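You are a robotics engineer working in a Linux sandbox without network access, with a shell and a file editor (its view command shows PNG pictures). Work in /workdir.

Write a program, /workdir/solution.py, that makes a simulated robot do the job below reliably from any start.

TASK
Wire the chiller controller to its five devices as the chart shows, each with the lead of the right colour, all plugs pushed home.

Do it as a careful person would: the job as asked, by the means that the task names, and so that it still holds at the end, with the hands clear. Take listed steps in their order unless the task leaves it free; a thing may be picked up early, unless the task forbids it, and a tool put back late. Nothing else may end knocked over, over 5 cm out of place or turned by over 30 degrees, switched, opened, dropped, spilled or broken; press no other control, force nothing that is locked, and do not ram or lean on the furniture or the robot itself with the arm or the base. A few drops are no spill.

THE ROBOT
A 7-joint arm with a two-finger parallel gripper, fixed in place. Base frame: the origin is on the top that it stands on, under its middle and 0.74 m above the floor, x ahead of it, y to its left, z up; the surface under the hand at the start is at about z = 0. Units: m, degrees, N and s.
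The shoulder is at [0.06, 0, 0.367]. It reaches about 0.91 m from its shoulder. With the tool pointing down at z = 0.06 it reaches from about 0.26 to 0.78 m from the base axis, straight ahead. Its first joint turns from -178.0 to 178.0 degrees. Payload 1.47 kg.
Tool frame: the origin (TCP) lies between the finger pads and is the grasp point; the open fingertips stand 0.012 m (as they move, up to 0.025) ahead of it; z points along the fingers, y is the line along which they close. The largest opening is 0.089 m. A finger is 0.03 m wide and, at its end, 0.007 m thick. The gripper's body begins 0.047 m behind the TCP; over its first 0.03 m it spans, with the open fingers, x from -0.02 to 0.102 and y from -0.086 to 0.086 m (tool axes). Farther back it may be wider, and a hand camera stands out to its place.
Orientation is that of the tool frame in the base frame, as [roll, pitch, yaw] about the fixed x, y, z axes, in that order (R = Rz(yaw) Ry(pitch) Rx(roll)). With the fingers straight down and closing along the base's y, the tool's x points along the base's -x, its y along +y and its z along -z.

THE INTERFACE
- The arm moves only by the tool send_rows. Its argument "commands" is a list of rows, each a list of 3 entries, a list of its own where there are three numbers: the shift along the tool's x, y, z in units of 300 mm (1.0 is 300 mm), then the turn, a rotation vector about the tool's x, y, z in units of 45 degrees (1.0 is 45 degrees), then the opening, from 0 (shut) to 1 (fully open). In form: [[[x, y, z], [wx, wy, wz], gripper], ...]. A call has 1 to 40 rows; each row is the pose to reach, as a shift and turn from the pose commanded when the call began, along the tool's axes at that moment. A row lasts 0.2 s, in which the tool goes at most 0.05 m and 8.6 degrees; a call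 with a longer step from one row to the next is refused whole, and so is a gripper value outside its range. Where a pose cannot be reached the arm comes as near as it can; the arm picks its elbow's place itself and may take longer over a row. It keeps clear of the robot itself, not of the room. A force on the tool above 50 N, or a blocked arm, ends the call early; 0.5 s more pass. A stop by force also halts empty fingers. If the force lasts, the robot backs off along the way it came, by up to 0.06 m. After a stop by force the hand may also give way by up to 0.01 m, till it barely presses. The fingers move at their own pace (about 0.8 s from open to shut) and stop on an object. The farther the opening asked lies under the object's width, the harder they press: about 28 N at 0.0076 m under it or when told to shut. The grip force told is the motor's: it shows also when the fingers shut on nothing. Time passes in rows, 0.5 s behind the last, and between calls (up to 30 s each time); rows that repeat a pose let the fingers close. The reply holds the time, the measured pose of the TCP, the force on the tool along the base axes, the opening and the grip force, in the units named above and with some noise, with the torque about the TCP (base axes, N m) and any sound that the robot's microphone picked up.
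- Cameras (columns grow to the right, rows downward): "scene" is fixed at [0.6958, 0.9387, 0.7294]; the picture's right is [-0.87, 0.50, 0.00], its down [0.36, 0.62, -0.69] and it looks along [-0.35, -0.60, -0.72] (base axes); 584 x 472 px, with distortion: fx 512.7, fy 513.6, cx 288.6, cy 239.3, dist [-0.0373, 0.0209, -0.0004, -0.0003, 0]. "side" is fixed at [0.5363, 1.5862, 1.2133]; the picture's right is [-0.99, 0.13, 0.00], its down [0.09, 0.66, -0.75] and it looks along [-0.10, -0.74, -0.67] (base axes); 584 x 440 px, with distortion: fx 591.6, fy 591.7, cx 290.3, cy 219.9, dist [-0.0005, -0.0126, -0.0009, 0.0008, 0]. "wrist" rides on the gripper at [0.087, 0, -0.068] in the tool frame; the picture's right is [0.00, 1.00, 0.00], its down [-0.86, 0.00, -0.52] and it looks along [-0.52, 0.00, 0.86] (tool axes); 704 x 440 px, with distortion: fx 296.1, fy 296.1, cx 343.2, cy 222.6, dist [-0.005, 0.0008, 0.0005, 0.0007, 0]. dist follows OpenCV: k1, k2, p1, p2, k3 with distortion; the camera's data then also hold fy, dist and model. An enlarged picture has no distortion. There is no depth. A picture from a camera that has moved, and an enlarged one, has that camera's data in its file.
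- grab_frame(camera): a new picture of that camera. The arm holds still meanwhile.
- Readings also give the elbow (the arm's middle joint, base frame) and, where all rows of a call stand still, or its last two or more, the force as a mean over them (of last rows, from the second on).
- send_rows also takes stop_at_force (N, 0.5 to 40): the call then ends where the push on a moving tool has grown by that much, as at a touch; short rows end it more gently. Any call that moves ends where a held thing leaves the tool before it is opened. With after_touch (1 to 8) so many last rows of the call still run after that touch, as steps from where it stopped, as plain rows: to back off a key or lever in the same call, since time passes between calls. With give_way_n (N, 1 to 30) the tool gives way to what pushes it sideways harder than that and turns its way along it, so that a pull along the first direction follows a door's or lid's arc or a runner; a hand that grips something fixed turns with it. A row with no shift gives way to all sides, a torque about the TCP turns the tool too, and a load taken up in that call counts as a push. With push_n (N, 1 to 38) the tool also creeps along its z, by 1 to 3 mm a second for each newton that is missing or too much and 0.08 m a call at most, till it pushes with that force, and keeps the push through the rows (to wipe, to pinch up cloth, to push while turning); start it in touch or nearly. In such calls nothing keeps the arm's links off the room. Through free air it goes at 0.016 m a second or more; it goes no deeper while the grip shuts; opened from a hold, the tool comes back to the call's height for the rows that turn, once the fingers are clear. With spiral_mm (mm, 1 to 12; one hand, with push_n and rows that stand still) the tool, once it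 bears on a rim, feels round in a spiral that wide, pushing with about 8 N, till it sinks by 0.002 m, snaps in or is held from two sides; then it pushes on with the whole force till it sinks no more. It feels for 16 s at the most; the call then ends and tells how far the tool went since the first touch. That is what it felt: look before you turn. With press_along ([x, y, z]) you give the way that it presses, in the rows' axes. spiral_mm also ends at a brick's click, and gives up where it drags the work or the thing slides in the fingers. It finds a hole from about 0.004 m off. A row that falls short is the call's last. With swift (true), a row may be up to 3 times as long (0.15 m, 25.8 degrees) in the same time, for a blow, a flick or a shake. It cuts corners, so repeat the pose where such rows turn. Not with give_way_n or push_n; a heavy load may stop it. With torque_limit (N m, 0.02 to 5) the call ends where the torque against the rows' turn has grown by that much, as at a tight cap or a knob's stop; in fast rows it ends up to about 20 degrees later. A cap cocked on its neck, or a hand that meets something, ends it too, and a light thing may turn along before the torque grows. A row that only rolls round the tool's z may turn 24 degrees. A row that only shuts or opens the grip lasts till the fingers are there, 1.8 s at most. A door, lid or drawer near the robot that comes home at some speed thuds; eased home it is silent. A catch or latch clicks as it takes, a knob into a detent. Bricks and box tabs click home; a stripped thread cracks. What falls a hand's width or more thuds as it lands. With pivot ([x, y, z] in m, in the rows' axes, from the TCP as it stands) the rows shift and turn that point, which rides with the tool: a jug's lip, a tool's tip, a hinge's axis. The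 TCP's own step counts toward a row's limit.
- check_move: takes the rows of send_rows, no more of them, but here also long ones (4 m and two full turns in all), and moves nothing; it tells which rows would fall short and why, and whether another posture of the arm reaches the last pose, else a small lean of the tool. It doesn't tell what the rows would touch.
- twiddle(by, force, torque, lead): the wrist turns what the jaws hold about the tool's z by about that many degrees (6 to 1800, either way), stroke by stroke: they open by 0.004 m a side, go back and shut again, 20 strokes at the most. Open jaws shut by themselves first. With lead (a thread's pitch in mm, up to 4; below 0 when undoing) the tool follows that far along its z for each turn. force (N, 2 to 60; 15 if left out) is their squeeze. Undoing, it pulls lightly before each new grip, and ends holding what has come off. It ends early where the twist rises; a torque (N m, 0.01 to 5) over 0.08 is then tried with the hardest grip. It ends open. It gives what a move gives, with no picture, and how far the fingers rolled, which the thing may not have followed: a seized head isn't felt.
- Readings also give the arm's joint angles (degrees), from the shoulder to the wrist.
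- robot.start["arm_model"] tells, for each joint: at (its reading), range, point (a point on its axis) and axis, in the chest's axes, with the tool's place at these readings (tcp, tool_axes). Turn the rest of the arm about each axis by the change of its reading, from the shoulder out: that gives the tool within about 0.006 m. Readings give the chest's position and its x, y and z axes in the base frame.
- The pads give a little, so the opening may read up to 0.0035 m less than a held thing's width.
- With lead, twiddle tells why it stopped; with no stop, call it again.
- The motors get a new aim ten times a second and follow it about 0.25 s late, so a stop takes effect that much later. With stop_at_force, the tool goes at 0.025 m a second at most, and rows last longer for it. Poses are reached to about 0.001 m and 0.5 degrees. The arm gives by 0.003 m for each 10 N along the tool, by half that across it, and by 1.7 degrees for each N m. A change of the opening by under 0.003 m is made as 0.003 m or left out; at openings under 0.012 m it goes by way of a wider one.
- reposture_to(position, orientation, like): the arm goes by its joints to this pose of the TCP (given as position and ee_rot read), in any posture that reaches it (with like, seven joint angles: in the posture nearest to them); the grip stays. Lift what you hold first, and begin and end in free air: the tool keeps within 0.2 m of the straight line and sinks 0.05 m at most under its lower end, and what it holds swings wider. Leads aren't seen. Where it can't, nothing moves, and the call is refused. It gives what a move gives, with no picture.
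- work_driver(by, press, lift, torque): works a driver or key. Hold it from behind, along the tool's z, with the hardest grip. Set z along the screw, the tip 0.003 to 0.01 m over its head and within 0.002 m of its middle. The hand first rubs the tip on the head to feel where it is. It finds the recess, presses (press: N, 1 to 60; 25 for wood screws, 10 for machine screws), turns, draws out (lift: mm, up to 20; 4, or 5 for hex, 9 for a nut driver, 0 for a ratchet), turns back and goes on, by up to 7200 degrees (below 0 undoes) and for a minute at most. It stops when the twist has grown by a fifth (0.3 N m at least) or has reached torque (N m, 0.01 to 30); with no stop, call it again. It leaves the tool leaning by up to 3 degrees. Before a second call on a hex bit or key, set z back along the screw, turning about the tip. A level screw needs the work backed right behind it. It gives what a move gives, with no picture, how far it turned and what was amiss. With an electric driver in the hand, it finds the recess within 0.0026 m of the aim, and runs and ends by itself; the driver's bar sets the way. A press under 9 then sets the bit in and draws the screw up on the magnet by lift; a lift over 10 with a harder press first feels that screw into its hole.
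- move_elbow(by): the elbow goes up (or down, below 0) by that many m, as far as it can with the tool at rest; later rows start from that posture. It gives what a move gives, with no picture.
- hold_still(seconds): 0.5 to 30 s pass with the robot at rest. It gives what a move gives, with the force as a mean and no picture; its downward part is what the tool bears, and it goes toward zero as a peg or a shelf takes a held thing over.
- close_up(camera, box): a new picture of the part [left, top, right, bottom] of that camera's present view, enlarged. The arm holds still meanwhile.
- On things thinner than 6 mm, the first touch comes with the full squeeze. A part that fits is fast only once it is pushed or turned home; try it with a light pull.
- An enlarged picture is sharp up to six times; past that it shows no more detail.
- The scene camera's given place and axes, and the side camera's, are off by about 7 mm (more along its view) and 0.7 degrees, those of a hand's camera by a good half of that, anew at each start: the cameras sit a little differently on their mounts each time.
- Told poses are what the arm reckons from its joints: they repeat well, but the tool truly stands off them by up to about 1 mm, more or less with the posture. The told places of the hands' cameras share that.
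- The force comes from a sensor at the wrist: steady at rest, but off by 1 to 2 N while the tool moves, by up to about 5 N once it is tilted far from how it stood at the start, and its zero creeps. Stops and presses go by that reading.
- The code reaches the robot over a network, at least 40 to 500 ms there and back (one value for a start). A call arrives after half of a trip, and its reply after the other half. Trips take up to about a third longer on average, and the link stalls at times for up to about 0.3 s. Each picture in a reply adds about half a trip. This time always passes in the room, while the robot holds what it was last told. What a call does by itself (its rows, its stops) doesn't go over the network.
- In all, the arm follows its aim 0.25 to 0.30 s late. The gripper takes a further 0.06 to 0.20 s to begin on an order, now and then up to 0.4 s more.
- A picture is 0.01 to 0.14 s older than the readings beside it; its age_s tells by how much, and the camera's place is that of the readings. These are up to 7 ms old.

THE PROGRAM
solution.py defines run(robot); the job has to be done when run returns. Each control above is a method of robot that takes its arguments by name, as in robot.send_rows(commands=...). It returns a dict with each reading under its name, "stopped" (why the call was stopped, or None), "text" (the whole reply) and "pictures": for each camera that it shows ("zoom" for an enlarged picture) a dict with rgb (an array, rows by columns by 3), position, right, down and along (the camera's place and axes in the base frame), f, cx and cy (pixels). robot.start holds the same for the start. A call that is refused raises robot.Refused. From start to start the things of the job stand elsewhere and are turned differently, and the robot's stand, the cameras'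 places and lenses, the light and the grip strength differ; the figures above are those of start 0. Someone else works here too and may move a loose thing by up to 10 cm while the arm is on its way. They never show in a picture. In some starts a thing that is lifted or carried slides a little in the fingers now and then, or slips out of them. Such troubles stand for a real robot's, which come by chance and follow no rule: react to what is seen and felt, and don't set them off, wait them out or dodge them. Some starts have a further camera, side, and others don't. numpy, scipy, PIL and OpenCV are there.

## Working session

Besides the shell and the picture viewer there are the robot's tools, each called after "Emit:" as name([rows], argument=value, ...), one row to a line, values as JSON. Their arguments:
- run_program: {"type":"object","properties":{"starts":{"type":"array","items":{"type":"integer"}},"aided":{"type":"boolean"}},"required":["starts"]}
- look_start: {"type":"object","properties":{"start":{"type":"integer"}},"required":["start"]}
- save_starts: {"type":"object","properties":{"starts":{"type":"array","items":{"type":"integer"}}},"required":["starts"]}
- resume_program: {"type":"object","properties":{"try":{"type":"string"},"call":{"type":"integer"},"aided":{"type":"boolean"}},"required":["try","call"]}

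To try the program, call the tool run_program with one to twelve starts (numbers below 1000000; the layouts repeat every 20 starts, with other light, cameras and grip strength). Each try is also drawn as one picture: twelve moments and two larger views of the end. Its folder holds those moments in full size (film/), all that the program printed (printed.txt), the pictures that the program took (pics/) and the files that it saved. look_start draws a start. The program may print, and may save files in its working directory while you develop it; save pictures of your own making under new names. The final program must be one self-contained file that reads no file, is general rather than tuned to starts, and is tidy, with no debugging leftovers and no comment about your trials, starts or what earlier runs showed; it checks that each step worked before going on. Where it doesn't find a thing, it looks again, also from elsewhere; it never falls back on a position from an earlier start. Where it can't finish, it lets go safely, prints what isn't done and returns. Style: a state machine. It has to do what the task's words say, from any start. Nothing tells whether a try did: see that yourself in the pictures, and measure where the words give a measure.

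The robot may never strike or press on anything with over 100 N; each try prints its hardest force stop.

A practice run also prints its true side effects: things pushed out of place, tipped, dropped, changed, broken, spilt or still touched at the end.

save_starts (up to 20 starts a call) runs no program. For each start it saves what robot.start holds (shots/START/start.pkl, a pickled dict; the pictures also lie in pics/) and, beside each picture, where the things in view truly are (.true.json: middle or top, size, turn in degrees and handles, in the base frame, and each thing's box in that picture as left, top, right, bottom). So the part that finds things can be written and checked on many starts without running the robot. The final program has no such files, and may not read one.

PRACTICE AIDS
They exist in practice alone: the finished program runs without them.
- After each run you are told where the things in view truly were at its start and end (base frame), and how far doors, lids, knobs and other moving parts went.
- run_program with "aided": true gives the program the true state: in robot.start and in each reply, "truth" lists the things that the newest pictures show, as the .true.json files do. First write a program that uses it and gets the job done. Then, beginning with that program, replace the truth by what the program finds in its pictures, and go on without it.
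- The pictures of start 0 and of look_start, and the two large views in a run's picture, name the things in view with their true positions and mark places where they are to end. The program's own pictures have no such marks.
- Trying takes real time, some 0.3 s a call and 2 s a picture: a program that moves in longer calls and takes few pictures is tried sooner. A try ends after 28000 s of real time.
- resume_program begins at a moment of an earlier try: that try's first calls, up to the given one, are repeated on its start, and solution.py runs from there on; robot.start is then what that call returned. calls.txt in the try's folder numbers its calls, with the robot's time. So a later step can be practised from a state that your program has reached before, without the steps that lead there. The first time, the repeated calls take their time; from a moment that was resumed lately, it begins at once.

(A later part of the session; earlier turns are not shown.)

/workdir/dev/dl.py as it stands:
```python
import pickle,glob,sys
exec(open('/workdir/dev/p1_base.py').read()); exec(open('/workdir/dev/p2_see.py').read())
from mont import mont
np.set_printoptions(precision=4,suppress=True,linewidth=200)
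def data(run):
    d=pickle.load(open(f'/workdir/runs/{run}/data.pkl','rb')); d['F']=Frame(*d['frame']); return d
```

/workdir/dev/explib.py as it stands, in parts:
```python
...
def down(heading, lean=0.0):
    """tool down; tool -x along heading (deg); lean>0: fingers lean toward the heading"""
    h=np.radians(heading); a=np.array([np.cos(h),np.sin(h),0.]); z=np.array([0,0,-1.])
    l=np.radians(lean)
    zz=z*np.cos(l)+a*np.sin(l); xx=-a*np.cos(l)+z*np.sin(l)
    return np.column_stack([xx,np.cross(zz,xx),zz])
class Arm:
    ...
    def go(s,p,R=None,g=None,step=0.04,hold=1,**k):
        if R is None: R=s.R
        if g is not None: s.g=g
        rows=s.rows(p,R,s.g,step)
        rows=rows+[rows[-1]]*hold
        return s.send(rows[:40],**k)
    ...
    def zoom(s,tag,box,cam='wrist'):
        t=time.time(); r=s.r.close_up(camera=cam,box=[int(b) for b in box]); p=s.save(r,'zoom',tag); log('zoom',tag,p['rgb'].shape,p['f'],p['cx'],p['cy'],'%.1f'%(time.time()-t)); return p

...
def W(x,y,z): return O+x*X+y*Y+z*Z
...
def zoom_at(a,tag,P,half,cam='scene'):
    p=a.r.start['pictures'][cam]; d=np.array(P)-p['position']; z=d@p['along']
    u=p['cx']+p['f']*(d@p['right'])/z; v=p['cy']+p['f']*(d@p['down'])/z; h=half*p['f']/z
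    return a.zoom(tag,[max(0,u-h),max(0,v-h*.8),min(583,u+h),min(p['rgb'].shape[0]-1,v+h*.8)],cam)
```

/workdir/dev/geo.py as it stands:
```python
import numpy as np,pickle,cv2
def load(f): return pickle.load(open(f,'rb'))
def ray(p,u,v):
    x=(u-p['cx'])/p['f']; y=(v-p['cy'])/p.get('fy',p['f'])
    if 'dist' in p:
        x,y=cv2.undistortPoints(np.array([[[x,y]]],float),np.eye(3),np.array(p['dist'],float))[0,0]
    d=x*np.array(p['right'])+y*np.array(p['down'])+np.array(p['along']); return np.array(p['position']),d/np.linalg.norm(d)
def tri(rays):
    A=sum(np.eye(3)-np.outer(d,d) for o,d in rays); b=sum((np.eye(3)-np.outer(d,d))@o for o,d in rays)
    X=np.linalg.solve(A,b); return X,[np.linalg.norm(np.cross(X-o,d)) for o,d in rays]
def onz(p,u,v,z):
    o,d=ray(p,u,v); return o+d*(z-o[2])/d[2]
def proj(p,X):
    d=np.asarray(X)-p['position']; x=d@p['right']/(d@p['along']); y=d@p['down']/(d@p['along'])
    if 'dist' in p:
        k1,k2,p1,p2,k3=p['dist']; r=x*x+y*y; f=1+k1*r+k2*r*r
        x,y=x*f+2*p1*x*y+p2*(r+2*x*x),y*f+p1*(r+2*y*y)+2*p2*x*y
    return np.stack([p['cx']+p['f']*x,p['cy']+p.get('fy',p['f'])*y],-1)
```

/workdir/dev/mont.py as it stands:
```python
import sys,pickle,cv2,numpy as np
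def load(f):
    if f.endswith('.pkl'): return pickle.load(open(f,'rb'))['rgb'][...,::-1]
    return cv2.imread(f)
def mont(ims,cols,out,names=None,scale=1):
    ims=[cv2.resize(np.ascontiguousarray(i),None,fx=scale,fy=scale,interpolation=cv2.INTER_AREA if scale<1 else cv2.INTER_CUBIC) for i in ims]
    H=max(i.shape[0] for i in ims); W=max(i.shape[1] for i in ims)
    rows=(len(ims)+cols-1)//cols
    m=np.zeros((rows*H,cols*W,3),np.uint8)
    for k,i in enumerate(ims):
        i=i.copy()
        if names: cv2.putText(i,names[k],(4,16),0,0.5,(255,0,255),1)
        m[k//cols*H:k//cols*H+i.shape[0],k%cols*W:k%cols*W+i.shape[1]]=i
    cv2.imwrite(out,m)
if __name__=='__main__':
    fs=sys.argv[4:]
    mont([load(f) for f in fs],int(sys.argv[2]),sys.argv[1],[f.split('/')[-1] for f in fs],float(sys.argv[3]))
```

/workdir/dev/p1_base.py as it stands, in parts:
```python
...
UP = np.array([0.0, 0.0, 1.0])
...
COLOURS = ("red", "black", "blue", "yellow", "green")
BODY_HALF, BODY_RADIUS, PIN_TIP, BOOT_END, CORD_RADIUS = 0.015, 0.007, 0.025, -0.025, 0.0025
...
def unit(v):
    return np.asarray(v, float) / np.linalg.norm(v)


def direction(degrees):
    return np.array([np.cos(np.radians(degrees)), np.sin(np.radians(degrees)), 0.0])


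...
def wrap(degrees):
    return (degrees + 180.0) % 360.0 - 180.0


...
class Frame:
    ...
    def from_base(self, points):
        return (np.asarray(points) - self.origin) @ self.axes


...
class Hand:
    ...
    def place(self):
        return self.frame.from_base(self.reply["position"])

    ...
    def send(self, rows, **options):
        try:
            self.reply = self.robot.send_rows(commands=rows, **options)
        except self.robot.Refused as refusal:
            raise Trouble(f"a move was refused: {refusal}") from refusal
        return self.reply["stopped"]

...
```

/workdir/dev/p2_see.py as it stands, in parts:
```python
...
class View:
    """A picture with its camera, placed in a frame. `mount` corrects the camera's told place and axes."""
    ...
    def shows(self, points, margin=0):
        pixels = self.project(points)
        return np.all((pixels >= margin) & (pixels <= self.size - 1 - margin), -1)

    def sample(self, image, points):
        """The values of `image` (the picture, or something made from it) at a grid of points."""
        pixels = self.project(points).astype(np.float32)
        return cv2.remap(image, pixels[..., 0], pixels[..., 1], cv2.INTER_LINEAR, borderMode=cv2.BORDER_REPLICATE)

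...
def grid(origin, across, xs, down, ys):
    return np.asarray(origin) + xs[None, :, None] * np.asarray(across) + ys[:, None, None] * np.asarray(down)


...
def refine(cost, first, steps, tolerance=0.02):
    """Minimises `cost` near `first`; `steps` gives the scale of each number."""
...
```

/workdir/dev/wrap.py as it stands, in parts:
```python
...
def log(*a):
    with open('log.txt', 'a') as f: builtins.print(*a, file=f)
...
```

View /workdir/tmp/m.png

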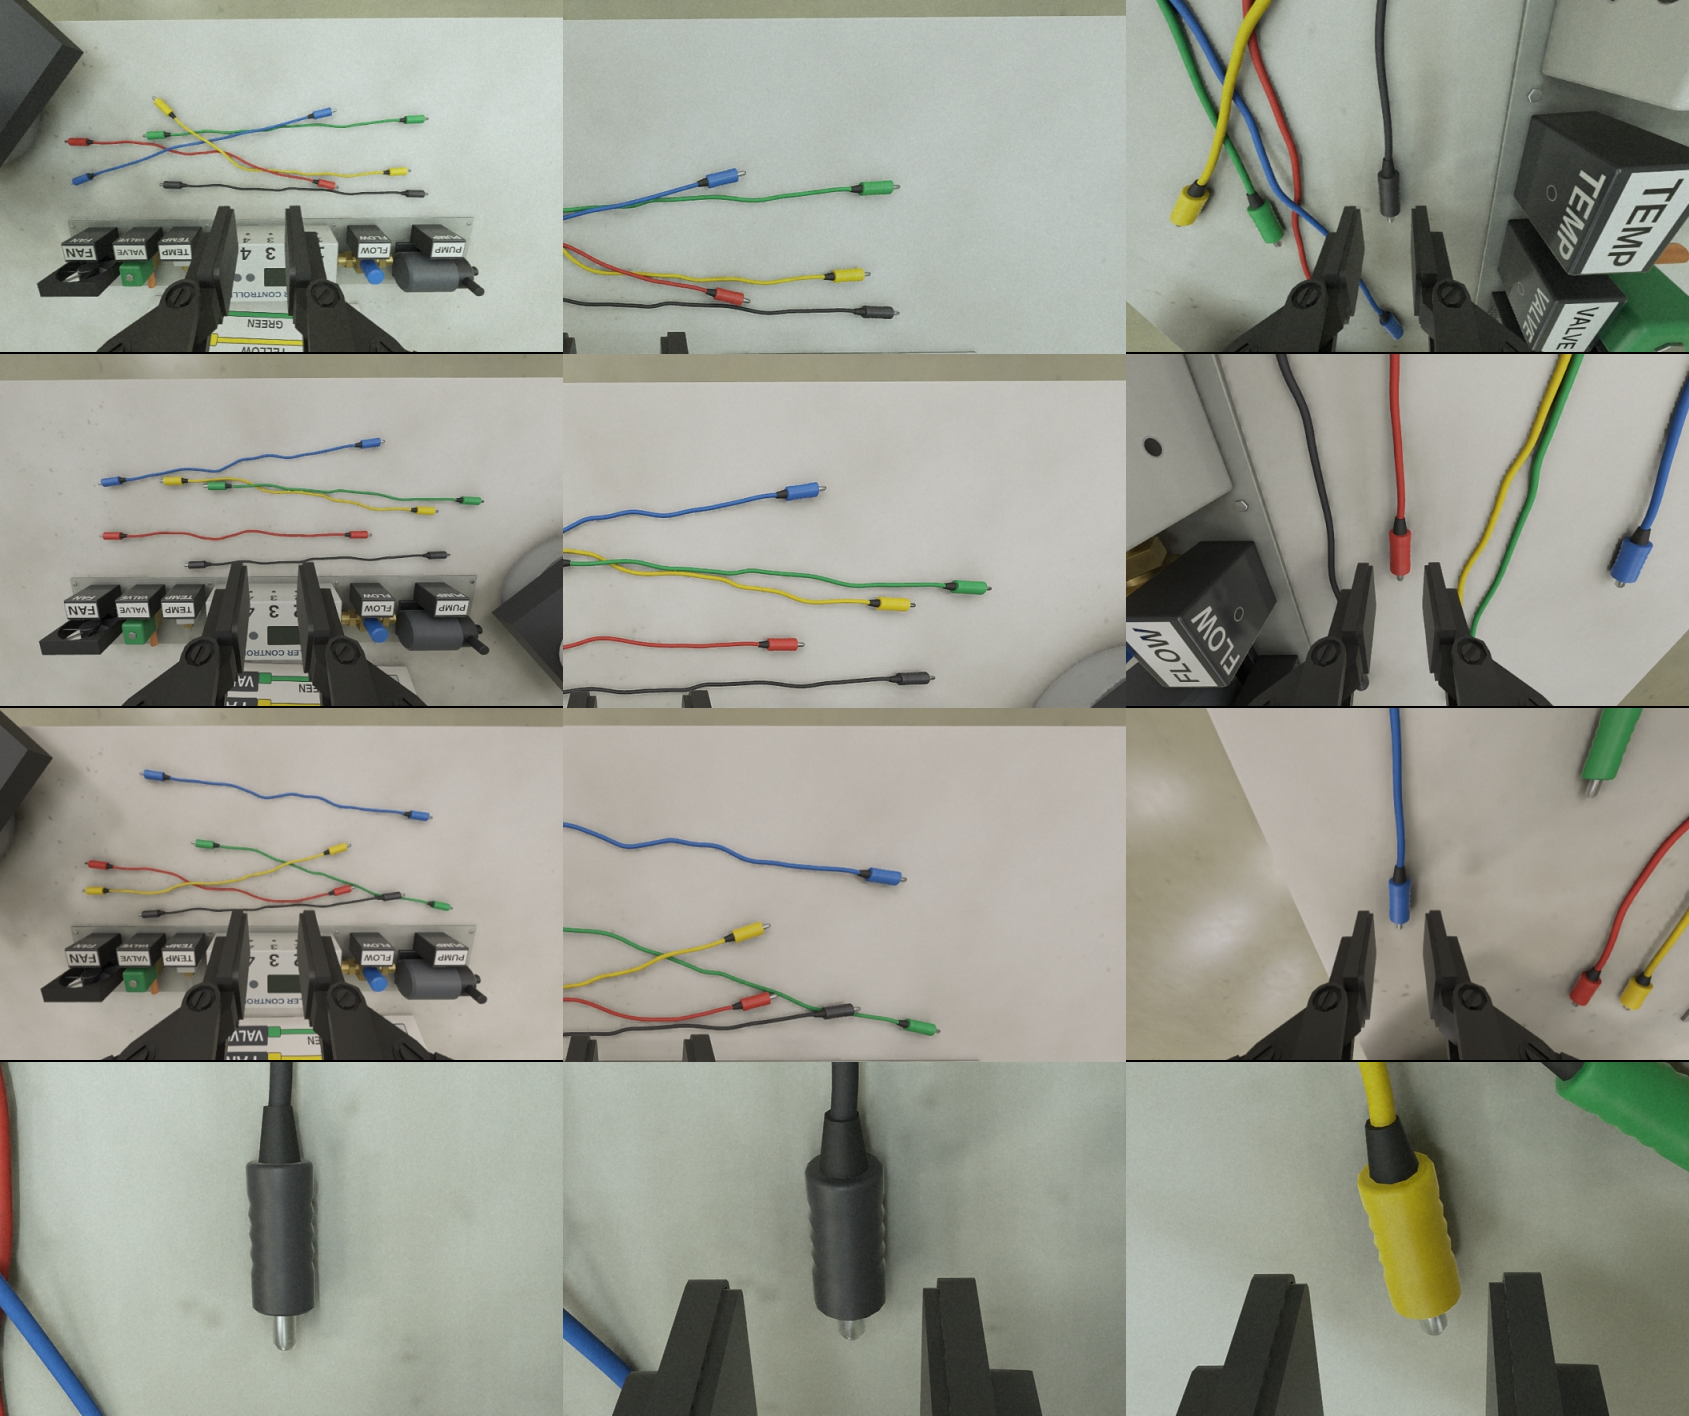

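```bash
cd /workdir/dev; cat > p3_leads.py <<'EOF'


# ------------------------------------------------------------------------------------- seeing the leads

HUES = {"red": 3.0, "yellow": 52.0, "green": 138.0, "blue": 215.0}


def ramp(value, low, high):
    return np.clip((value - low) / (high - low), 0.0, 1.0)


def balanced(view):
    """The picture, scaled so that the bench is white."""
    rgb = view.rgb.astype(np.float32)
    pixels = rgb[::4, ::4].reshape(-1, 3)
    pixels = pixels[np.ptp(pixels, axis=1) < 0.25 * pixels.max(1) + 8]
    bright = pixels[pixels.sum(1) >= np.percentile(pixels.sum(1), 60)]
    return rgb / np.maximum(np.median(bright, 0), 1.0).astype(np.float32)


def tints(image):
    """For each bright colour, how far each pixel of a balanced picture has it (0 to 1)."""
    hue, saturation, value = cv2.split(cv2.cvtColor(image, cv2.COLOR_RGB2HSV))
    strength = ramp(saturation * value / (value + 0.08), 0.25, 0.45)
    return {colour: strength * ramp(np.abs(wrap(hue - at)), 30.0, 18.0) for colour, at in HUES.items()}


def darkness(image, tint, size):
    """How far each pixel is black against its surroundings within `size` pixels."""
    grey = image.mean(2)
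    around = cv2.morphologyEx(cv2.blur(grey, (3, 3)), cv2.MORPH_CLOSE, np.ones((size | 1, size | 1), np.uint8))
    return ramp(grey / np.maximum(around, 0.3), 0.72, 0.52) * (1 - np.clip(2 * sum(tint.values()), 0, 1))


class Plug:
    """A plug: the middle of its body, and the heading and rise of its pin in degrees."""

    def __init__(self, colour, place, heading, rise=0.0, score=0.0):
        self.colour, self.place, self.heading, self.rise, self.score = colour, np.array(place), heading, rise, score

    @property
    def axis(self):
        return direction(self.heading) * np.cos(np.radians(self.rise)) + UP * np.sin(np.radians(self.rise))


def outline(eye, place, axis, grow):
    """Points on the outline of a plug's body as seen from `eye`, moved outward by `grow`: sides, front, rear."""
    side = unit(np.cross(axis, place - eye))
    near = np.cross(axis, side)
    near *= np.sign(near @ (eye - place))
    radius, half = BODY_RADIUS + grow, BODY_HALF + grow
    along = np.linspace(-0.013, 0.013, 14)[:, None] * axis
    parts = [np.vstack([along + (radius - 0.0003) * side, along - (radius - 0.0003) * side])]
    for end in (1, -1):
        faces_eye = end * axis @ (eye - place) > half
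        angles = np.radians([25, 35, 42, 49, 56, 124, 131, 138, 145, 155])[:, None]
        arc = np.cos(angles) * side + np.sin(angles) * (-near if faces_eye else near)
        parts.append(end * (half - 0.0002) * axis + (radius - 0.0003) * arc)
    return [place + part for part in parts]


class Sight:
    """A picture prepared for fitting the outline of a plug of one colour."""

    def __init__(self, view, colour):
        self.view = view
        image = balanced(view)
        tint = tints(image)
        if colour == "black":
            self.inside = ramp(np.log(image.mean(2) + 0.02), 0.0, -1.2) * (1 - np.clip(2 * sum(tint.values()), 0, 1))
        else:
            self.inside = tint[colour]
        self.inside = self.inside.astype(np.float32)

    def contrast(self, place, axis, band):
        """How much more plug there is just inside the outline than just outside it: sides, front, rear."""
        inner, outer = (outline(self.view.place, place, axis, grow) for grow in (-band, band))
        return np.array([np.mean(self.view.sample(self.inside, a[None]) - self.view.sample(self.inside, b[None]))
                         for a, b in zip(inner, outer)])


def fit_plug(sights, plug):
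    """The plug's pose from its outline in close pictures; with two of them, its height and rise as well."""
    pose = np.r_[plug.place[:2], plug.heading, plug.place[2], plug.rise]
    count = 5 if len(sights) > 1 else 3

    def make(q):
        x, y, heading, z, rise = np.r_[q, pose[count:]]
        return Plug(plug.colour, (x, y, z), heading, rise)

    def cost(q, band):
        trial = make(q)
        seen = np.mean([sight.contrast(trial.place, trial.axis, band) for sight in sights], 0) @ (0.5, 0.25, 0.25)
        return 0.002 * (trial.rise / 5) ** 2 + 0.002 * ((trial.place[2] - BODY_RADIUS) / 0.003) ** 2 - seen

    q = pose[:count]
    for band in (0.003, 0.0015, 0.0007):
        steps = np.array([band, band, band * 2000, band, band * 2000])[:count]
        q, least = refine(lambda q: cost(q, band), q, steps, 0.05)
    fitted = make(q)
    fitted.score = -least
    return fitted


class Bench:
    """A map of the bench in front of the panel, in the unit's frame: where each colour of lead lies."""

    STEP = 0.001

    def __init__(self, views, box, hidden):
        """`box` is (x0, y0, x1, y1); `hidden(view, points)` tells which points a view cannot be trusted with."""
        self.corner = np.array([box[0], box[1], 0.005])
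        xs, ys = np.arange(0, box[2] - box[0], self.STEP), np.arange(0, box[3] - box[1], self.STEP)
        self.points = grid(self.corner, (1, 0, 0), xs, (0, 1, 0), ys)
        image, self.known = np.ones(self.points.shape, np.float32), np.zeros(self.points.shape[:2], bool)
        for view in views:
            fresh = view.shows(self.points, 2) & ~hidden(view, self.points) & ~self.known
            pixel = np.linalg.norm(self.points.mean((0, 1)) - view.place) / view.focal[0]
            smooth = cv2.GaussianBlur(balanced(view), (0, 0), max(0.3, 0.35 * self.STEP / pixel))
            image[fresh] = view.sample(smooth, self.points)[fresh]
            self.known |= fresh
        self.image = np.where(self.known[..., None], image, np.median(image[self.known], 0)).astype(np.float32)
        self.maps = tints(self.image)
        self.maps["black"] = darkness(self.image, self.maps, 25)
        self.taken = sum(self.maps.values()) > 0.5

    def at(self, layer, points):
        pixels = ((np.asarray(points) - self.corner)[..., :2] / self.STEP).astype(np.float32).reshape(1, -1, 2)
        values = cv2.remap(layer.astype(np.float32), pixels[..., 0], pixels[..., 1], cv2.INTER_LINEAR)
        return values.reshape(np.shape(points)[:-1])

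    def plugs(self, colour):
        """The plugs of a colour that lie on the bench, the clearest first."""
        own = self.maps[colour]
        solid = cv2.GaussianBlur(own, (0, 0), 4.0)
        peaks = np.argwhere((solid > 0.6) & (solid == cv2.dilate(solid, np.ones((9, 9), np.uint8))))
        found = []
        for j, i in sorted(peaks, key=lambda p: -solid[tuple(p)])[:40]:
            if all(np.linalg.norm(self.points[j, i, :2] - p.place[:2]) > 0.012 for p in found if p.score > 0.6):
                found.append(self.plug_near(colour, self.points[j, i]))
        kept = []
        for plug in sorted(found, key=lambda p: -p.score):
            if plug.score > 0.5 and all(np.linalg.norm(plug.place - p.place) > 0.013 for p in kept):
                kept.append(plug)
        return kept

    def plug_near(self, colour, point):
        def patch(along, across):
            return np.array([(a, b, 0.0) for a in along for b in across]) / 1000

        body, boot = patch(range(-12, 13, 3), (-4.5, 0, 4.5)), patch((-19.5, -21, -22.5), (-1, 1))
        beside = np.vstack([patch(range(-12, 13, 4), (-11, 11)), patch((-21, -24), (-7, 7))])
        ahead = patch((19, 21, 23), (-5.5, 5.5))
        pin, cord = patch((28, 31), (-1.5, 0, 1.5)), patch((-29, -32), (-2, 0, 2))
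        own, dark = self.maps[colour], self.maps["black"]

        def scores(poses):
            axes = Rotation.from_rotvec(np.radians(poses[:, 2:]) * UP).as_matrix()

            def mean(layer, part):
                return self.at(layer, np.einsum("nij,mj->nmi", axes, part) + poses[:, None] * (1, 1, 0)).mean(1)

            return (0.8 * mean(own, body) - 0.5 * mean(own, beside) - 0.3 * mean(own, ahead)
                    + 0.12 * mean(dark, boot) + 0.1 * (mean(own, cord) - mean(own, pin)))

        poses = np.array([(*(point + shift * direction(h))[:2], h) for h in range(0, 360, 10)
                          for shift in np.arange(-0.009, 0.01, 0.003)])
        best, cost = refine(lambda q: -scores(q[None])[0], poses[scores(poses).argmax()], (0.002, 0.002, 6.0), 0.1)
        return Plug(colour, (best[0], best[1], BODY_RADIUS), wrap(best[2]), score=-cost)
EOF
sed -i "s#exec(open('/workdir/dev/p2_see.py').read())#exec(open('/workdir/dev/p2_see.py').read()); exec(open('/workdir/dev/p3_leads.py').read())#" dl.py
cat >> dl.py <<'EOF'
COL={'red':(0,0,255),'yellow':(0,220,220),'green':(0,200,0),'blue':(255,80,0),'black':(0,0,0)}
def draw(b,plugs,both=True):
    im=np.clip(b.image[...,::-1]*190,0,255).astype(np.uint8).copy(); cl=np.full(im.shape,255.,np.float32)
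    for c,m in b.maps.items(): cl=cl*(1-m[...,None])+m[...,None]*np.array(COL[c],np.float32)
    cl[~b.known]=200; cl=cl.astype(np.uint8).copy()
    px=lambda p: tuple(int(round(v)) for v in ((p-b.corner)/b.STEP)[:2])
    for p in plugs:
        cv2.arrowedLine(cl,px(p.place),px(p.place+0.035*p.axis),(255,0,255),1)
    im=im[::-1].copy(); cl=cl[::-1].copy()
    for p in plugs: u,v=px(p.place); cv2.putText(cl,'%.2f'%p.score,(u,len(cl)-v-10),0,.35,(120,0,120))
    return np.hstack([im,cl]) if both else cl
EOF
cat > t1.py <<'EOF'
from dl import *
import time
ims=[]
for s in (1,6,15,17):
    d=data(f'006_start{s}'); F=d['F']
    views=[View(p,F,d['mount']) for p in d['survey']]
    t=time.time()
    b=Bench(views[1:],(-0.45,-0.42,0.45,-0.025),lambda v,P:np.zeros(P.shape[:2],bool))
    pl=[p for c in COLOURS for p in b.plugs(c)]
    print(s,len(pl),'%.1fs'%(time.time()-t))
    for t in d['truth']:
        P=F.from_base(t['centre']); c=[p for p in pl if p.colour==t['name'].split()[0]]
        p=min(c,key=lambda p:np.linalg.norm(p.place-P)); print('(%.1f %.1f %.0f)'%(*((p.place-P)[:2]*1000),(p.heading+F.yaw-t['yaw'])%180-90),end=' ')
    print()
    ims.append(draw(b,pl))
    for name,P,h,pics in d['looks']:
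        c=name.split()[0]; p=min([p for p in pl if p.colour==c],key=lambda p:np.linalg.norm(p.place-P))
        ss=[Sight(View(pics[k],F,d['mount']),c) for k in (1,3)]
        out=''
        for q in (fit_plug(ss[:1],p),fit_plug(ss[1:],p),fit_plug(ss,p)):
            e=(q.place-P)*1000; out+=' | al %.1f ac %.1f z %.1f h %.1f rise %.1f s %.2f'%(e@direction(h),e@direction(h+90),q.place[2]*1000,wrap(q.heading-h),q.rise,q.score)
        print('  ',c,out)
mont(ims,1,'../tmp/m.png')
EOF
python3 t1.py
```

```text
1 17 0.5s
(-1.0 0.5 0) (4.4 2.0 -0) (-1.8 0.8 -1) (3.4 3.1 1) (-2.6 0.4 2) (3.0 2.2 1) (-1.6 -0.3 -2) (1.7 1.5 0) (-5.2 0.4 -1) (2.6 -0.7 8) 
   black  | al 0.3 ac 0.3 z 7.0 h -0.3 rise 0.0 s 0.57 | al -1.2 ac 0.1 z 7.0 h 0.1 rise 0.0 s 0.56 | al -0.3 ac 0.3 z 9.2 h -0.2 rise 4.0 s 0.47
   yellow  | al 0.4 ac 0.2 z 7.0 h 10.9 rise 0.0 s 1.00 | al 4.9 ac 1.1 z 7.0 h 8.7 rise 0.0 s 0.53 | al 0.4 ac 0.5 z 8.0 h 10.0 rise -0.3 s 0.94
6 13 0.4s
(-1.3 0.6 -1) (5.9 1.4 0) (-1.1 0.2 1) (6.2 0.5 -1) (-2.7 0.4 1) (4.0 2.7 1) (-5.2 1.4 -0) (2.7 1.1 -5) (-1.0 0.5 -0) (4.1 0.9 -1) 
   red  | al 0.3 ac 0.6 z 7.0 h 0.1 rise 0.0 s 1.00 | al 3.6 ac 0.4 z 7.0 h 1.0 rise 0.0 s 0.57 | al 0.2 ac 0.5 z 7.2 h -0.3 rise -0.6 s 0.94
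   blue  | al -0.2 ac 0.3 z 7.0 h 0.6 rise 0.0 s 1.00 | al -1.1 ac 0.0 z 7.0 h -0.3 rise 0.0 s 0.89 | al 0.0 ac 0.2 z 6.9 h 1.1 rise 0.1 s 0.93
   green  | al 0.7 ac 0.2 z 7.0 h 0.4 rise 0.0 s 0.95 | al 0.6 ac 0.2 z 7.0 h 0.3 rise 0.0 s 0.81 | al 1.4 ac 0.2 z 3.9 h 0.5 rise 0.2 s 0.91
   yellow  | al -0.4 ac 0.0 z 7.0 h 0.4 rise 0.0 s 1.00 | al -1.3 ac -0.0 z 7.0 h -0.0 rise 0.0 s 0.92 | al -0.7 ac 0.0 z 7.9 h 1.0 rise -2.5 s 0.95
15 11 0.4s
(-2.4 1.7 -1) (3.7 -1.3 -2) (-6.6 2.0 -1) (1.7 -0.4 -4) (-4.8 2.2 -1) (2.7 0.4 -1) (-2.4 -0.1 3) (4.5 -1.9 -1) (-3.6 -0.0 -2) (2.7 -0.6 -1) 
   blue  | al -0.0 ac 1.2 z 7.0 h 0.2 rise 0.0 s 1.00 | al 3.2 ac 0.8 z 7.0 h -2.1 rise 0.0 s 0.55 | al 0.2 ac 1.1 z 6.0 h 0.5 rise 0.4 s 0.93
   black  | al -0.2 ac 1.2 z 7.0 h -2.3 rise 0.0 s 0.62 | al -0.7 ac 0.8 z 7.0 h -1.4 rise 0.0 s 0.60 | al -1.5 ac 1.1 z 8.7 h -0.7 rise 2.5 s 0.58
   yellow  | al -0.0 ac 1.4 z 7.0 h 0.6 rise 0.0 s 1.00 | al 3.3 ac 0.8 z 7.0 h -0.3 rise 0.0 s 0.55 | al -0.0 ac 1.1 z 7.4 h -0.2 rise -3.6 s 0.96
17 13 0.4s
(-0.3 -0.1 0) (4.9 0.6 89) (-4.4 -1.3 0) (3.4 0.1 -3) (-6.4 1.5 -4) (5.0 2.5 2) (-3.7 0.3 1) (2.0 0.9 -3) (-3.0 0.2 1) (3.7 1.2 0) 
   blue  | al 1.4 ac 0.0 z 7.0 h 1.0 rise 0.0 s 1.00 | al 4.6 ac 0.1 z 7.0 h -1.5 rise 0.0 s 0.55 | al 1.2 ac -0.0 z 7.9 h 0.1 rise -4.6 s 0.93
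   black  | al 1.3 ac 0.1 z 7.0 h -0.7 rise 0.0 s 0.56 | al 0.7 ac 0.1 z 7.0 h 0.4 rise 0.0 s 0.53 | al -0.2 ac 0.0 z 9.0 h 0.8 rise 2.6 s 0.53
   green  | al 1.5 ac -0.1 z 7.0 h -0.3 rise 0.0 s 0.96 | al 5.6 ac -0.2 z 7.0 h -1.7 rise 0.0 s 0.49 | al 2.2 ac -0.1 z 4.8 h -0.4 rise -4.2 s 0.89
```

View /workdir/tmp/m.png

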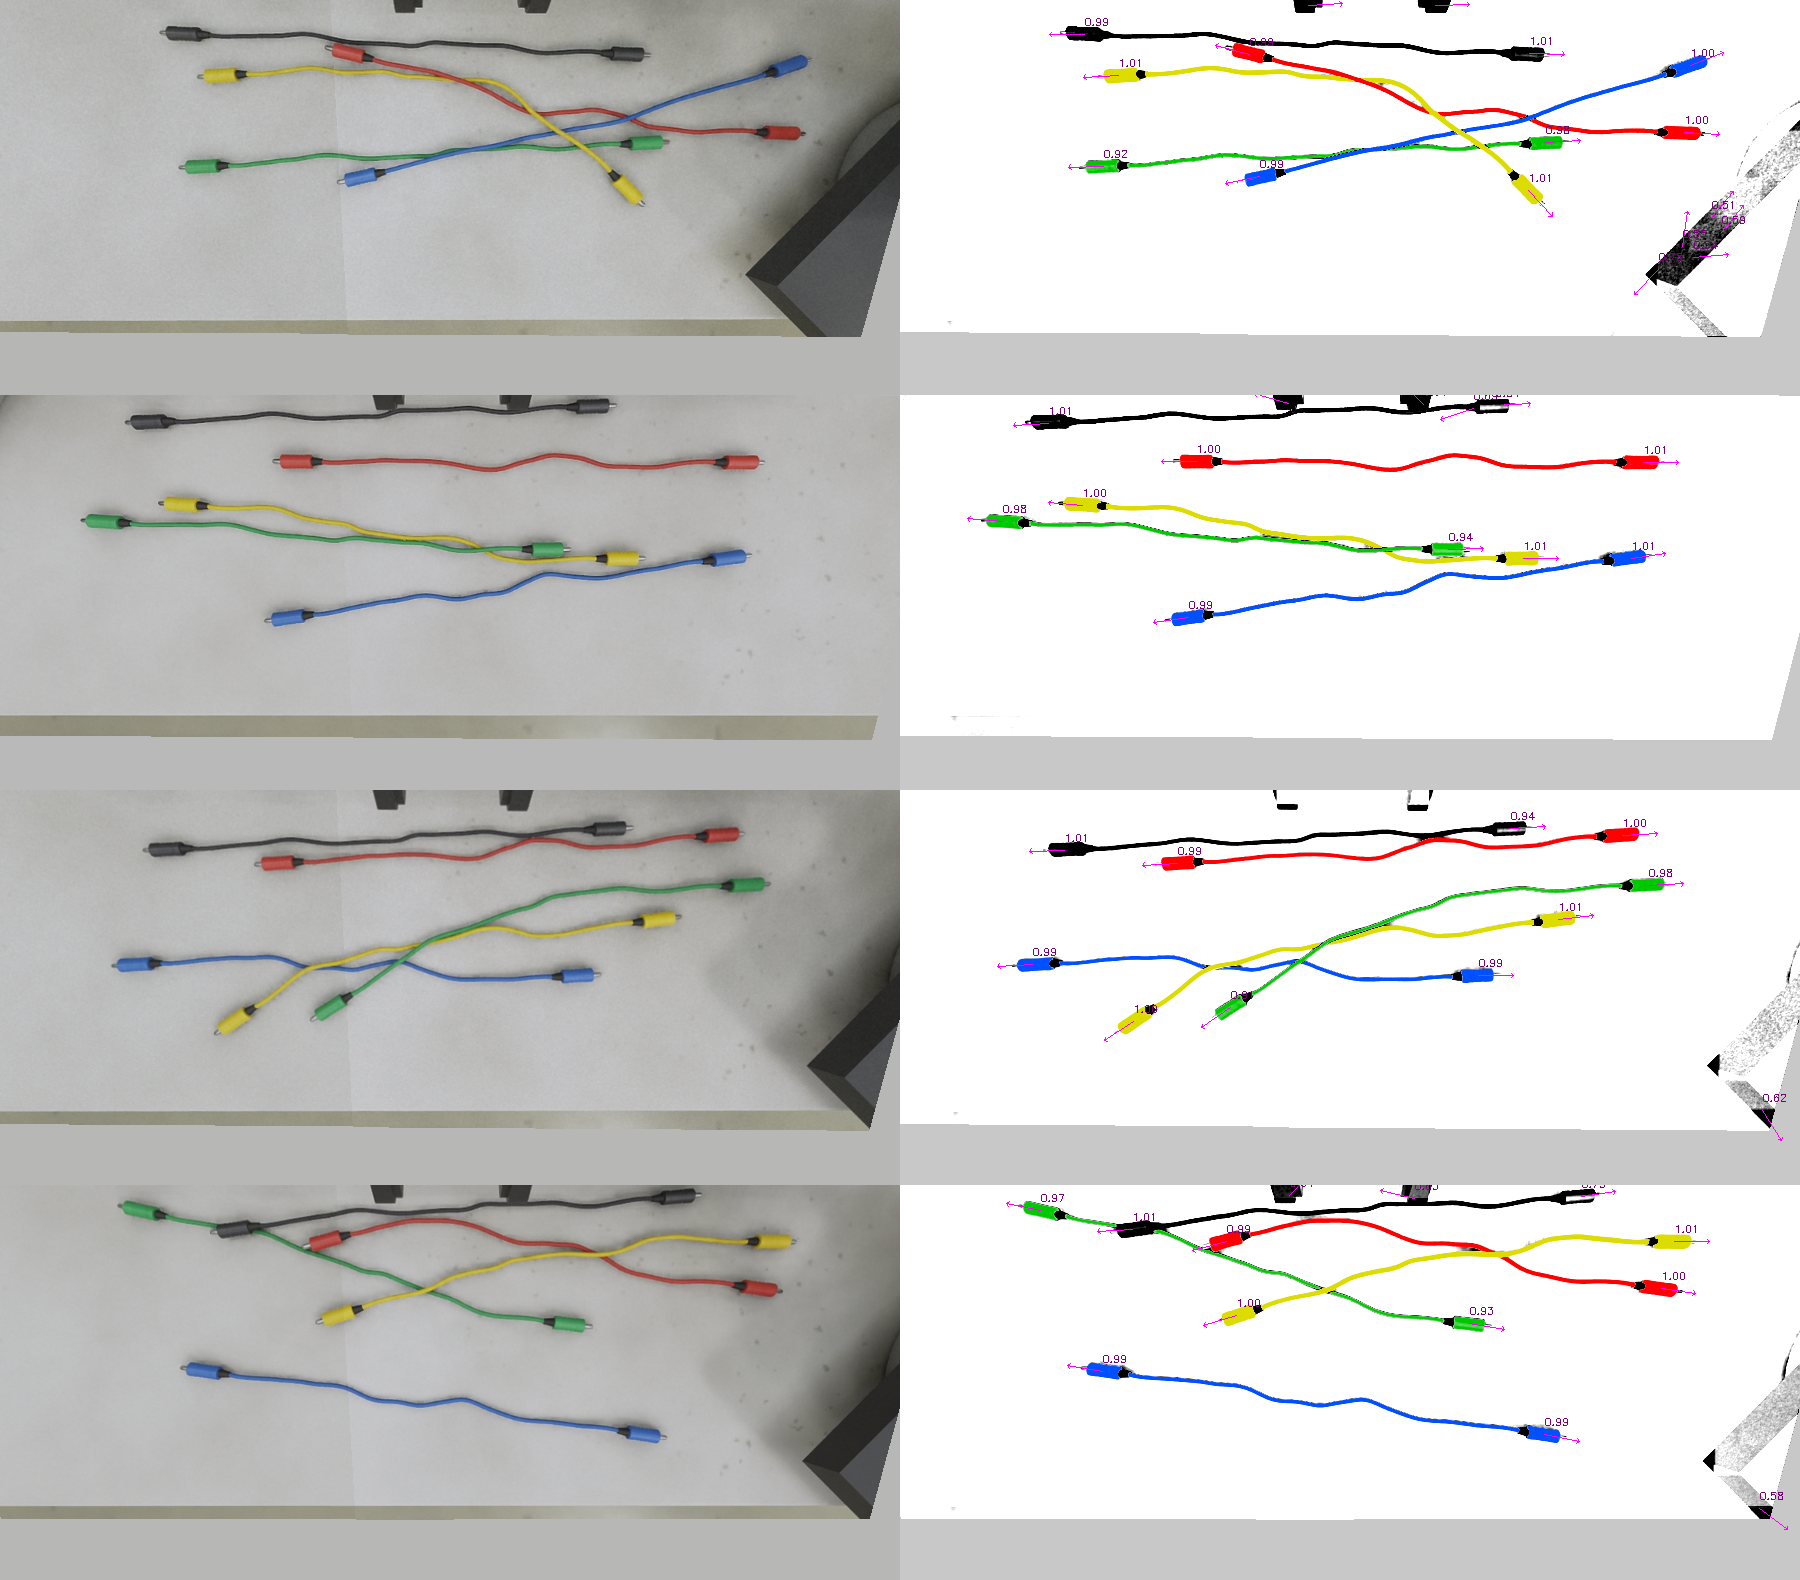

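```bash
cd /workdir
cat > dev/e6.py <<'EOF'
def rep(a,r,k=''):
    log('>>',k,((a.p-O)@np.column_stack([X,Y,Z])*1000).round(1),(np.array(r['wrist_force'])@np.column_stack([X,Y,Z])).round(1),r['ee_rot'],[l[:150] for l in r['text'].split('chest axes')[-1].split('\n')[12:]])
def run(robot):
    a=Arm(robot); a.g=0; R=down(H)
    def to(x,y,z):
        a.go(W(x,y,z),R,hold=2); a.go(W(x,y,z),R,hold=2)
    for dx,dz in [(0,0),(0,1.5),(0,2.5),(0,3.5),(0,-1.5),(0,-2.5),(0,-3.5),(1.5,0),(2.5,0),(-2.5,0),(-3.5,0)]:
        to(0.04+dx/1000,-0.034,0.0602+dz/1000); rep(a,a.last,f'at {dx} {dz}')
        r=a.go(a.p+0.012*Y,R,step=0.001,stop_at_force=4); rep(a,r,'   touch')
        r=a.send([[[0,0,0],[0,0,0],0]]*8,push_n=9,press_along=[-1,0,0]); rep(a,r,'   push')
        a.go(a.p-0.015*Y,R,step=0.005,hold=2)
        a.zoom(f'z{dx}_{dz}',[290,240,400,400])
    to(0.04,-0.033,0.0602+0.0037)
    r=a.send([[[0,0,0],[0,0,0],0]]*10,push_n=24,press_along=[-1,0,0],spiral_mm=5); rep(a,r,'spiral'); log(r['text'][-400:])
    a.go(a.p,g=0.25,hold=1); a.go(a.p+[0,0,0.1])
    a.go(W(-0.05,-0.2,0.15),down(-120),g=0.27); zoom_at(a,'g1',a.p+[0,0,0.05],0.13)
    a.go(a.p,down(-30)); zoom_at(a,'g2',a.p+[0,0,0.07],0.16)
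EOF
cat dev/explib.py dev/e6.py > solution.py
```

```text
(no output)
```

Emit:
resume_program(try="004_start0", call=20)

```text
start 0: the program crashed; ended at 127 s after 72 calls; force stops 0; side effects: none; picture: runs/007_start0/film.png
truly, at the start (base frame, m): red lead middle [0.359, 0.308, 0.003]; red plug middle [0.502, 0.475, 0.007], turned -40.0 degrees; red plug middle [0.216, 0.141, 0.007], turned -40.0 degrees; blue lead middle [0.307, 0.444, 0.003]; blue plug middle [0.473, 0.588, 0.007], turned 130.0 degrees; blue plug middle [0.141, 0.3, 0.007], turned -49.0 degrees; black lead middle [0.46, 0.384, 0.003]; black plug middle [0.617, 0.538, 0.007], turned -46.0 degrees; black plug middle [0.302, 0.232, 0.007], turned 133.0 degrees; green lead middle [0.327, 0.409, 0.003]; green plug middle [0.492, 0.554, 0.007], turned -49.0 degrees; green plug middle [0.161, 0.265, 0.007], turned 131.0 degrees; yellow lead middle [0.426, 0.446, 0.003]; yellow plug middle [0.581, 0.601, 0.007], turned 135.0 degrees; yellow plug middle [0.271, 0.29, 0.007], turned -45.0 degrees; wiring chart middle [0.664, 0.102, 0.133], turned -130.0 degrees
truly, at the end (base frame, m): red lead middle [0.359, 0.308, 0.003]; red plug middle [0.502, 0.475, 0.007], turned -40.0 degrees; red plug middle [0.216, 0.141, 0.007], turned -40.0 degrees; blue lead middle [0.307, 0.444, 0.003]; blue plug middle [0.473, 0.588, 0.007], turned 130.0 degrees; blue plug middle [0.141, 0.3, 0.007], turned -49.0 degrees; black lead middle [0.46, 0.384, 0.003]; black plug middle [0.617, 0.538, 0.007], turned -46.0 degrees; black plug middle [0.302, 0.232, 0.007], turned 133.0 degrees; green lead middle [0.327, 0.41, 0.003]; green plug middle [0.492, 0.554, 0.007], turned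 -52.0 degrees; green plug middle [0.161, 0.265, 0.007], turned 131.0 degrees; yellow lead middle [0.436, 0.456, 0.016]; yellow plug middle [0.582, 0.599, 0.007], turned -56.0 degrees; yellow plug middle [0.438, 0.283, 0.042], turned 24.0 degrees
Traceback (most recent call last):
  File "solution.py", line 94, in run
    a.go(W(-0.05,-0.2,0.15),down(-120),g=0.27); zoom_at(a,'g1',a.p+[0,0,0.05],0.13)
                                                ~~~~~~~^^^^^^^^^^^^^^^^^^^^^^^^^^^^
  File "solution.py", line 76, in zoom_at
    p=a.r.start['pictures'][cam]; d=np.array(P)-p['position']; z=d@p['along']
      ~~~~~~~~~~~~~~~~~~~~~^^^^^
KeyError: 'scene'
```

```bash
cd /workdir/runs/007_start0; grep -v -e '^shot' -e '^zoom' -e chest -e '^send' log.txt | cut -c1-250; python3 - <<'EOF'
import sys; sys.path.insert(0,'/workdir/dev')
from geo import *
from mont import mont
ims=[]
for n,k in (('g1',1),('g2',0)):
    p=load(n+'.pkl'); R=p['R']; res=0.0004
    xs=np.arange(-.13,.13,res); zs=np.arange(-.2,.04,res)
    P=p['tcp']+xs[None,:,None]*R[:,k]+zs[:,None,None]*R[:,2]
    uv=proj(p,P).astype(np.float32); im=cv2.remap(p['rgb'],uv[...,0],uv[...,1],cv2.INTER_CUBIC)[...,::-1].copy()
    for x in np.arange(-.12,.13,.02): cv2.line(im,(int((x+.13)/res),0),(int((x+.13)/res),600),(0,200,255)); cv2.putText(im,'%d'%round(x*1000),(int((x+.13)/res),20),0,.4,(0,0,255))
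    for z in np.arange(-.18,.04,.02): cv2.line(im,(0,int((z+.2)/res)),(650,int((z+.2)/res)),(0,200,255)); cv2.putText(im,'%d'%round(z*1000),(0,int((z+.2)/res)),0,.4,(0,0,255))
    ims.append(im)
mont(ims,2,'/workdir/tmp/m.png')
EOF
```

```text
>> at 0 0 [ 40.  -34.3  60.6] [-0.3 -0.3 -0.3] [-180.0, 0.1, 135.0] []
>>    touch [ 40.2 -27.7  60.3] [ 0.1 -0.2 -0.4] [-180.0, 0.1, 134.9] []
>>    push [ 40.5 -25.9  60.5] [ 2.1 -9.   2. ] [-179.8, -0.3, 135.3] []
>> at 0 1.5 [ 39.6 -33.6  62.1] [ 0.1 -0.4 -0.1] [-179.8, -0.1, 135.0] []
>>    touch [ 40.1 -28.6  61.5] [-0.2 -0.8 -0.4] [-179.8, -0.1, 135.0] []
>>    push [ 40.4 -26.2  61.3] [ 1.8 -8.6  1.5] [-179.8, -0.2, 135.1] []
>> at 0 2.5 [ 40.1 -34.6  63. ] [ 0.4 -0.1 -0.4] [-179.9, 0.0, 134.9] []
>>    touch [ 40.2 -29.   62. ] [-0.   0.4 -1.6] [-179.9, -0.1, 134.9] []
>>    push [ 40.3 -26.3  62.3] [ 1.4 -8.6 -0.9] [-179.7, -0.6, 135.4] []
>> at 0 3.5 [ 40.1 -33.8  63.6] [ 0.2 -0.1 -0.2] [-179.8, 0.1, 134.9] []
>>    touch [ 40.3 -27.5  62.5] [ 0.8 -0.9 -0.2] [-179.7, -0.2, 135.0] []
>>    push [ 40.7 -26.3  62.4] [ 0.5 -8.1 -1.3] [179.8, -0.4, 135.4] []
>> at 0 -1.5 [ 39.5 -33.6  58.6] [ 0.2 -0.1 -0.7] [179.9, -0.2, 134.7] []
>>    touch [ 39.5 -29.4  58.9] [ 0.1 -0.8  0.1] [-179.6, -0.3, 134.8] []
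>>    push [ 39.8 -29.3  58.9] [ 0.1 -9.1  0.6] [-179.7, -0.4, 135.4] []
>> at 0 -2.5 [ 39.7 -33.7  57.1] [ 0.  -0.1 -0.5] [-179.8, -0.1, 135.0] []
>>    touch [ 39.8 -29.7  56.5] [-0.4 -1.6 -0.5] [-179.9, 0.3, 134.5] []
>>    push [ 40.5 -29.6  57.3] [ 1.4 -9.1  1.5] [-179.8, -0.3, 135.1] []
>> at 0 -3.5 [ 39.9 -34.   56.9] [ 0.1 -0.3 -0.6] [-179.8, 0.1, 134.8] []
>>    touch [ 39.8 -29.5  56.6] [ 0.1 -1.2 -0.2] [-179.9, -0.1, 135.0] []
>>    push [ 39.9 -29.4  56.8] [ 1.8 -8.8  1.4] [-179.7, -0.5, 135.3] []
>> at 1.5 0 [ 41.3 -34.   60.8] [ 0.   0.  -0.6] [180.0, -0.1, 134.9] []
>>    touch [ 40.6 -27.5  61. ] [-1.3  0.7 -0.6] [179.9, 0.0, 134.9] []
>>    push [ 40.5 -25.9  61.3] [-1.  -8.3  0.3] [180.0, -0.5, 135.4] []
>> at 2.5 0 [ 42.3 -33.6  60.1] [ 0.1 -0.6 -0.8] [179.9, 0.2, 135.0] []
>>    touch [ 40.7 -27.8  60.7] [-2.5 -1.1 -1.2] [179.8, -0.3, 135.1] []
>>    push [ 41.  -25.8  60.6] [-2.  -8.9  1.7] [179.8, -0.7, 135.5] []
>> at -2.5 0 [ 37.3 -33.8  60.1] [-0.1 -0.1 -0.3] [179.9, -0.2, 135.1] []
>>    touch [ 37.4 -29.5  59.6] [-0.1 -1.1 -0.3] [179.9, -0.2, 135.1] []
>>    push [ 40.  -26.   60.2] [ 4.6 -8.1  3.4] [-179.7, -0.1, 134.9] []
>> at -3.5 0 [ 36.  -33.4  59.9] [ 0.1 -0.3 -0.5] [-180.0, -0.2, 134.8] []
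>>    touch [ 36.1 -29.7  60.7] [-0.2 -1.1 -0.2] [-179.7, 0.1, 135.3] []
>>    push [ 36.4 -29.5  60.9] [ -0.2 -10.    0.6] [-179.7, -0.5, 135.9] []
>> spiral [ 40.3 -23.3  62.6] [ 0.2 -1.8 -0.5] [-179.4, -4.2, 135.1] []
 -6.3, 25.1, -95.9]
elbow: [0.2362, 0.0851, 0.5909]
joints allow a turn about the tool's z of: [320.0, -120.0]
the tool went since the first touch: [0.0041, -0.0045, -0.0007]
stopped in row 10: it sank and bears again, or is held from two sides; the commanded pose is now the measured oneTraceback (most recent call last):
  File "<stdin>", line 6, in <module>
  File "/workdir/dev/geo.py", line 2, in load
    def load(f): return pickle.load(open(f,'rb'))
                                    ~~~~^^^^^^^^
FileNotFoundError: [Errno 2] No such file or directory: 'g1.pkl'
```

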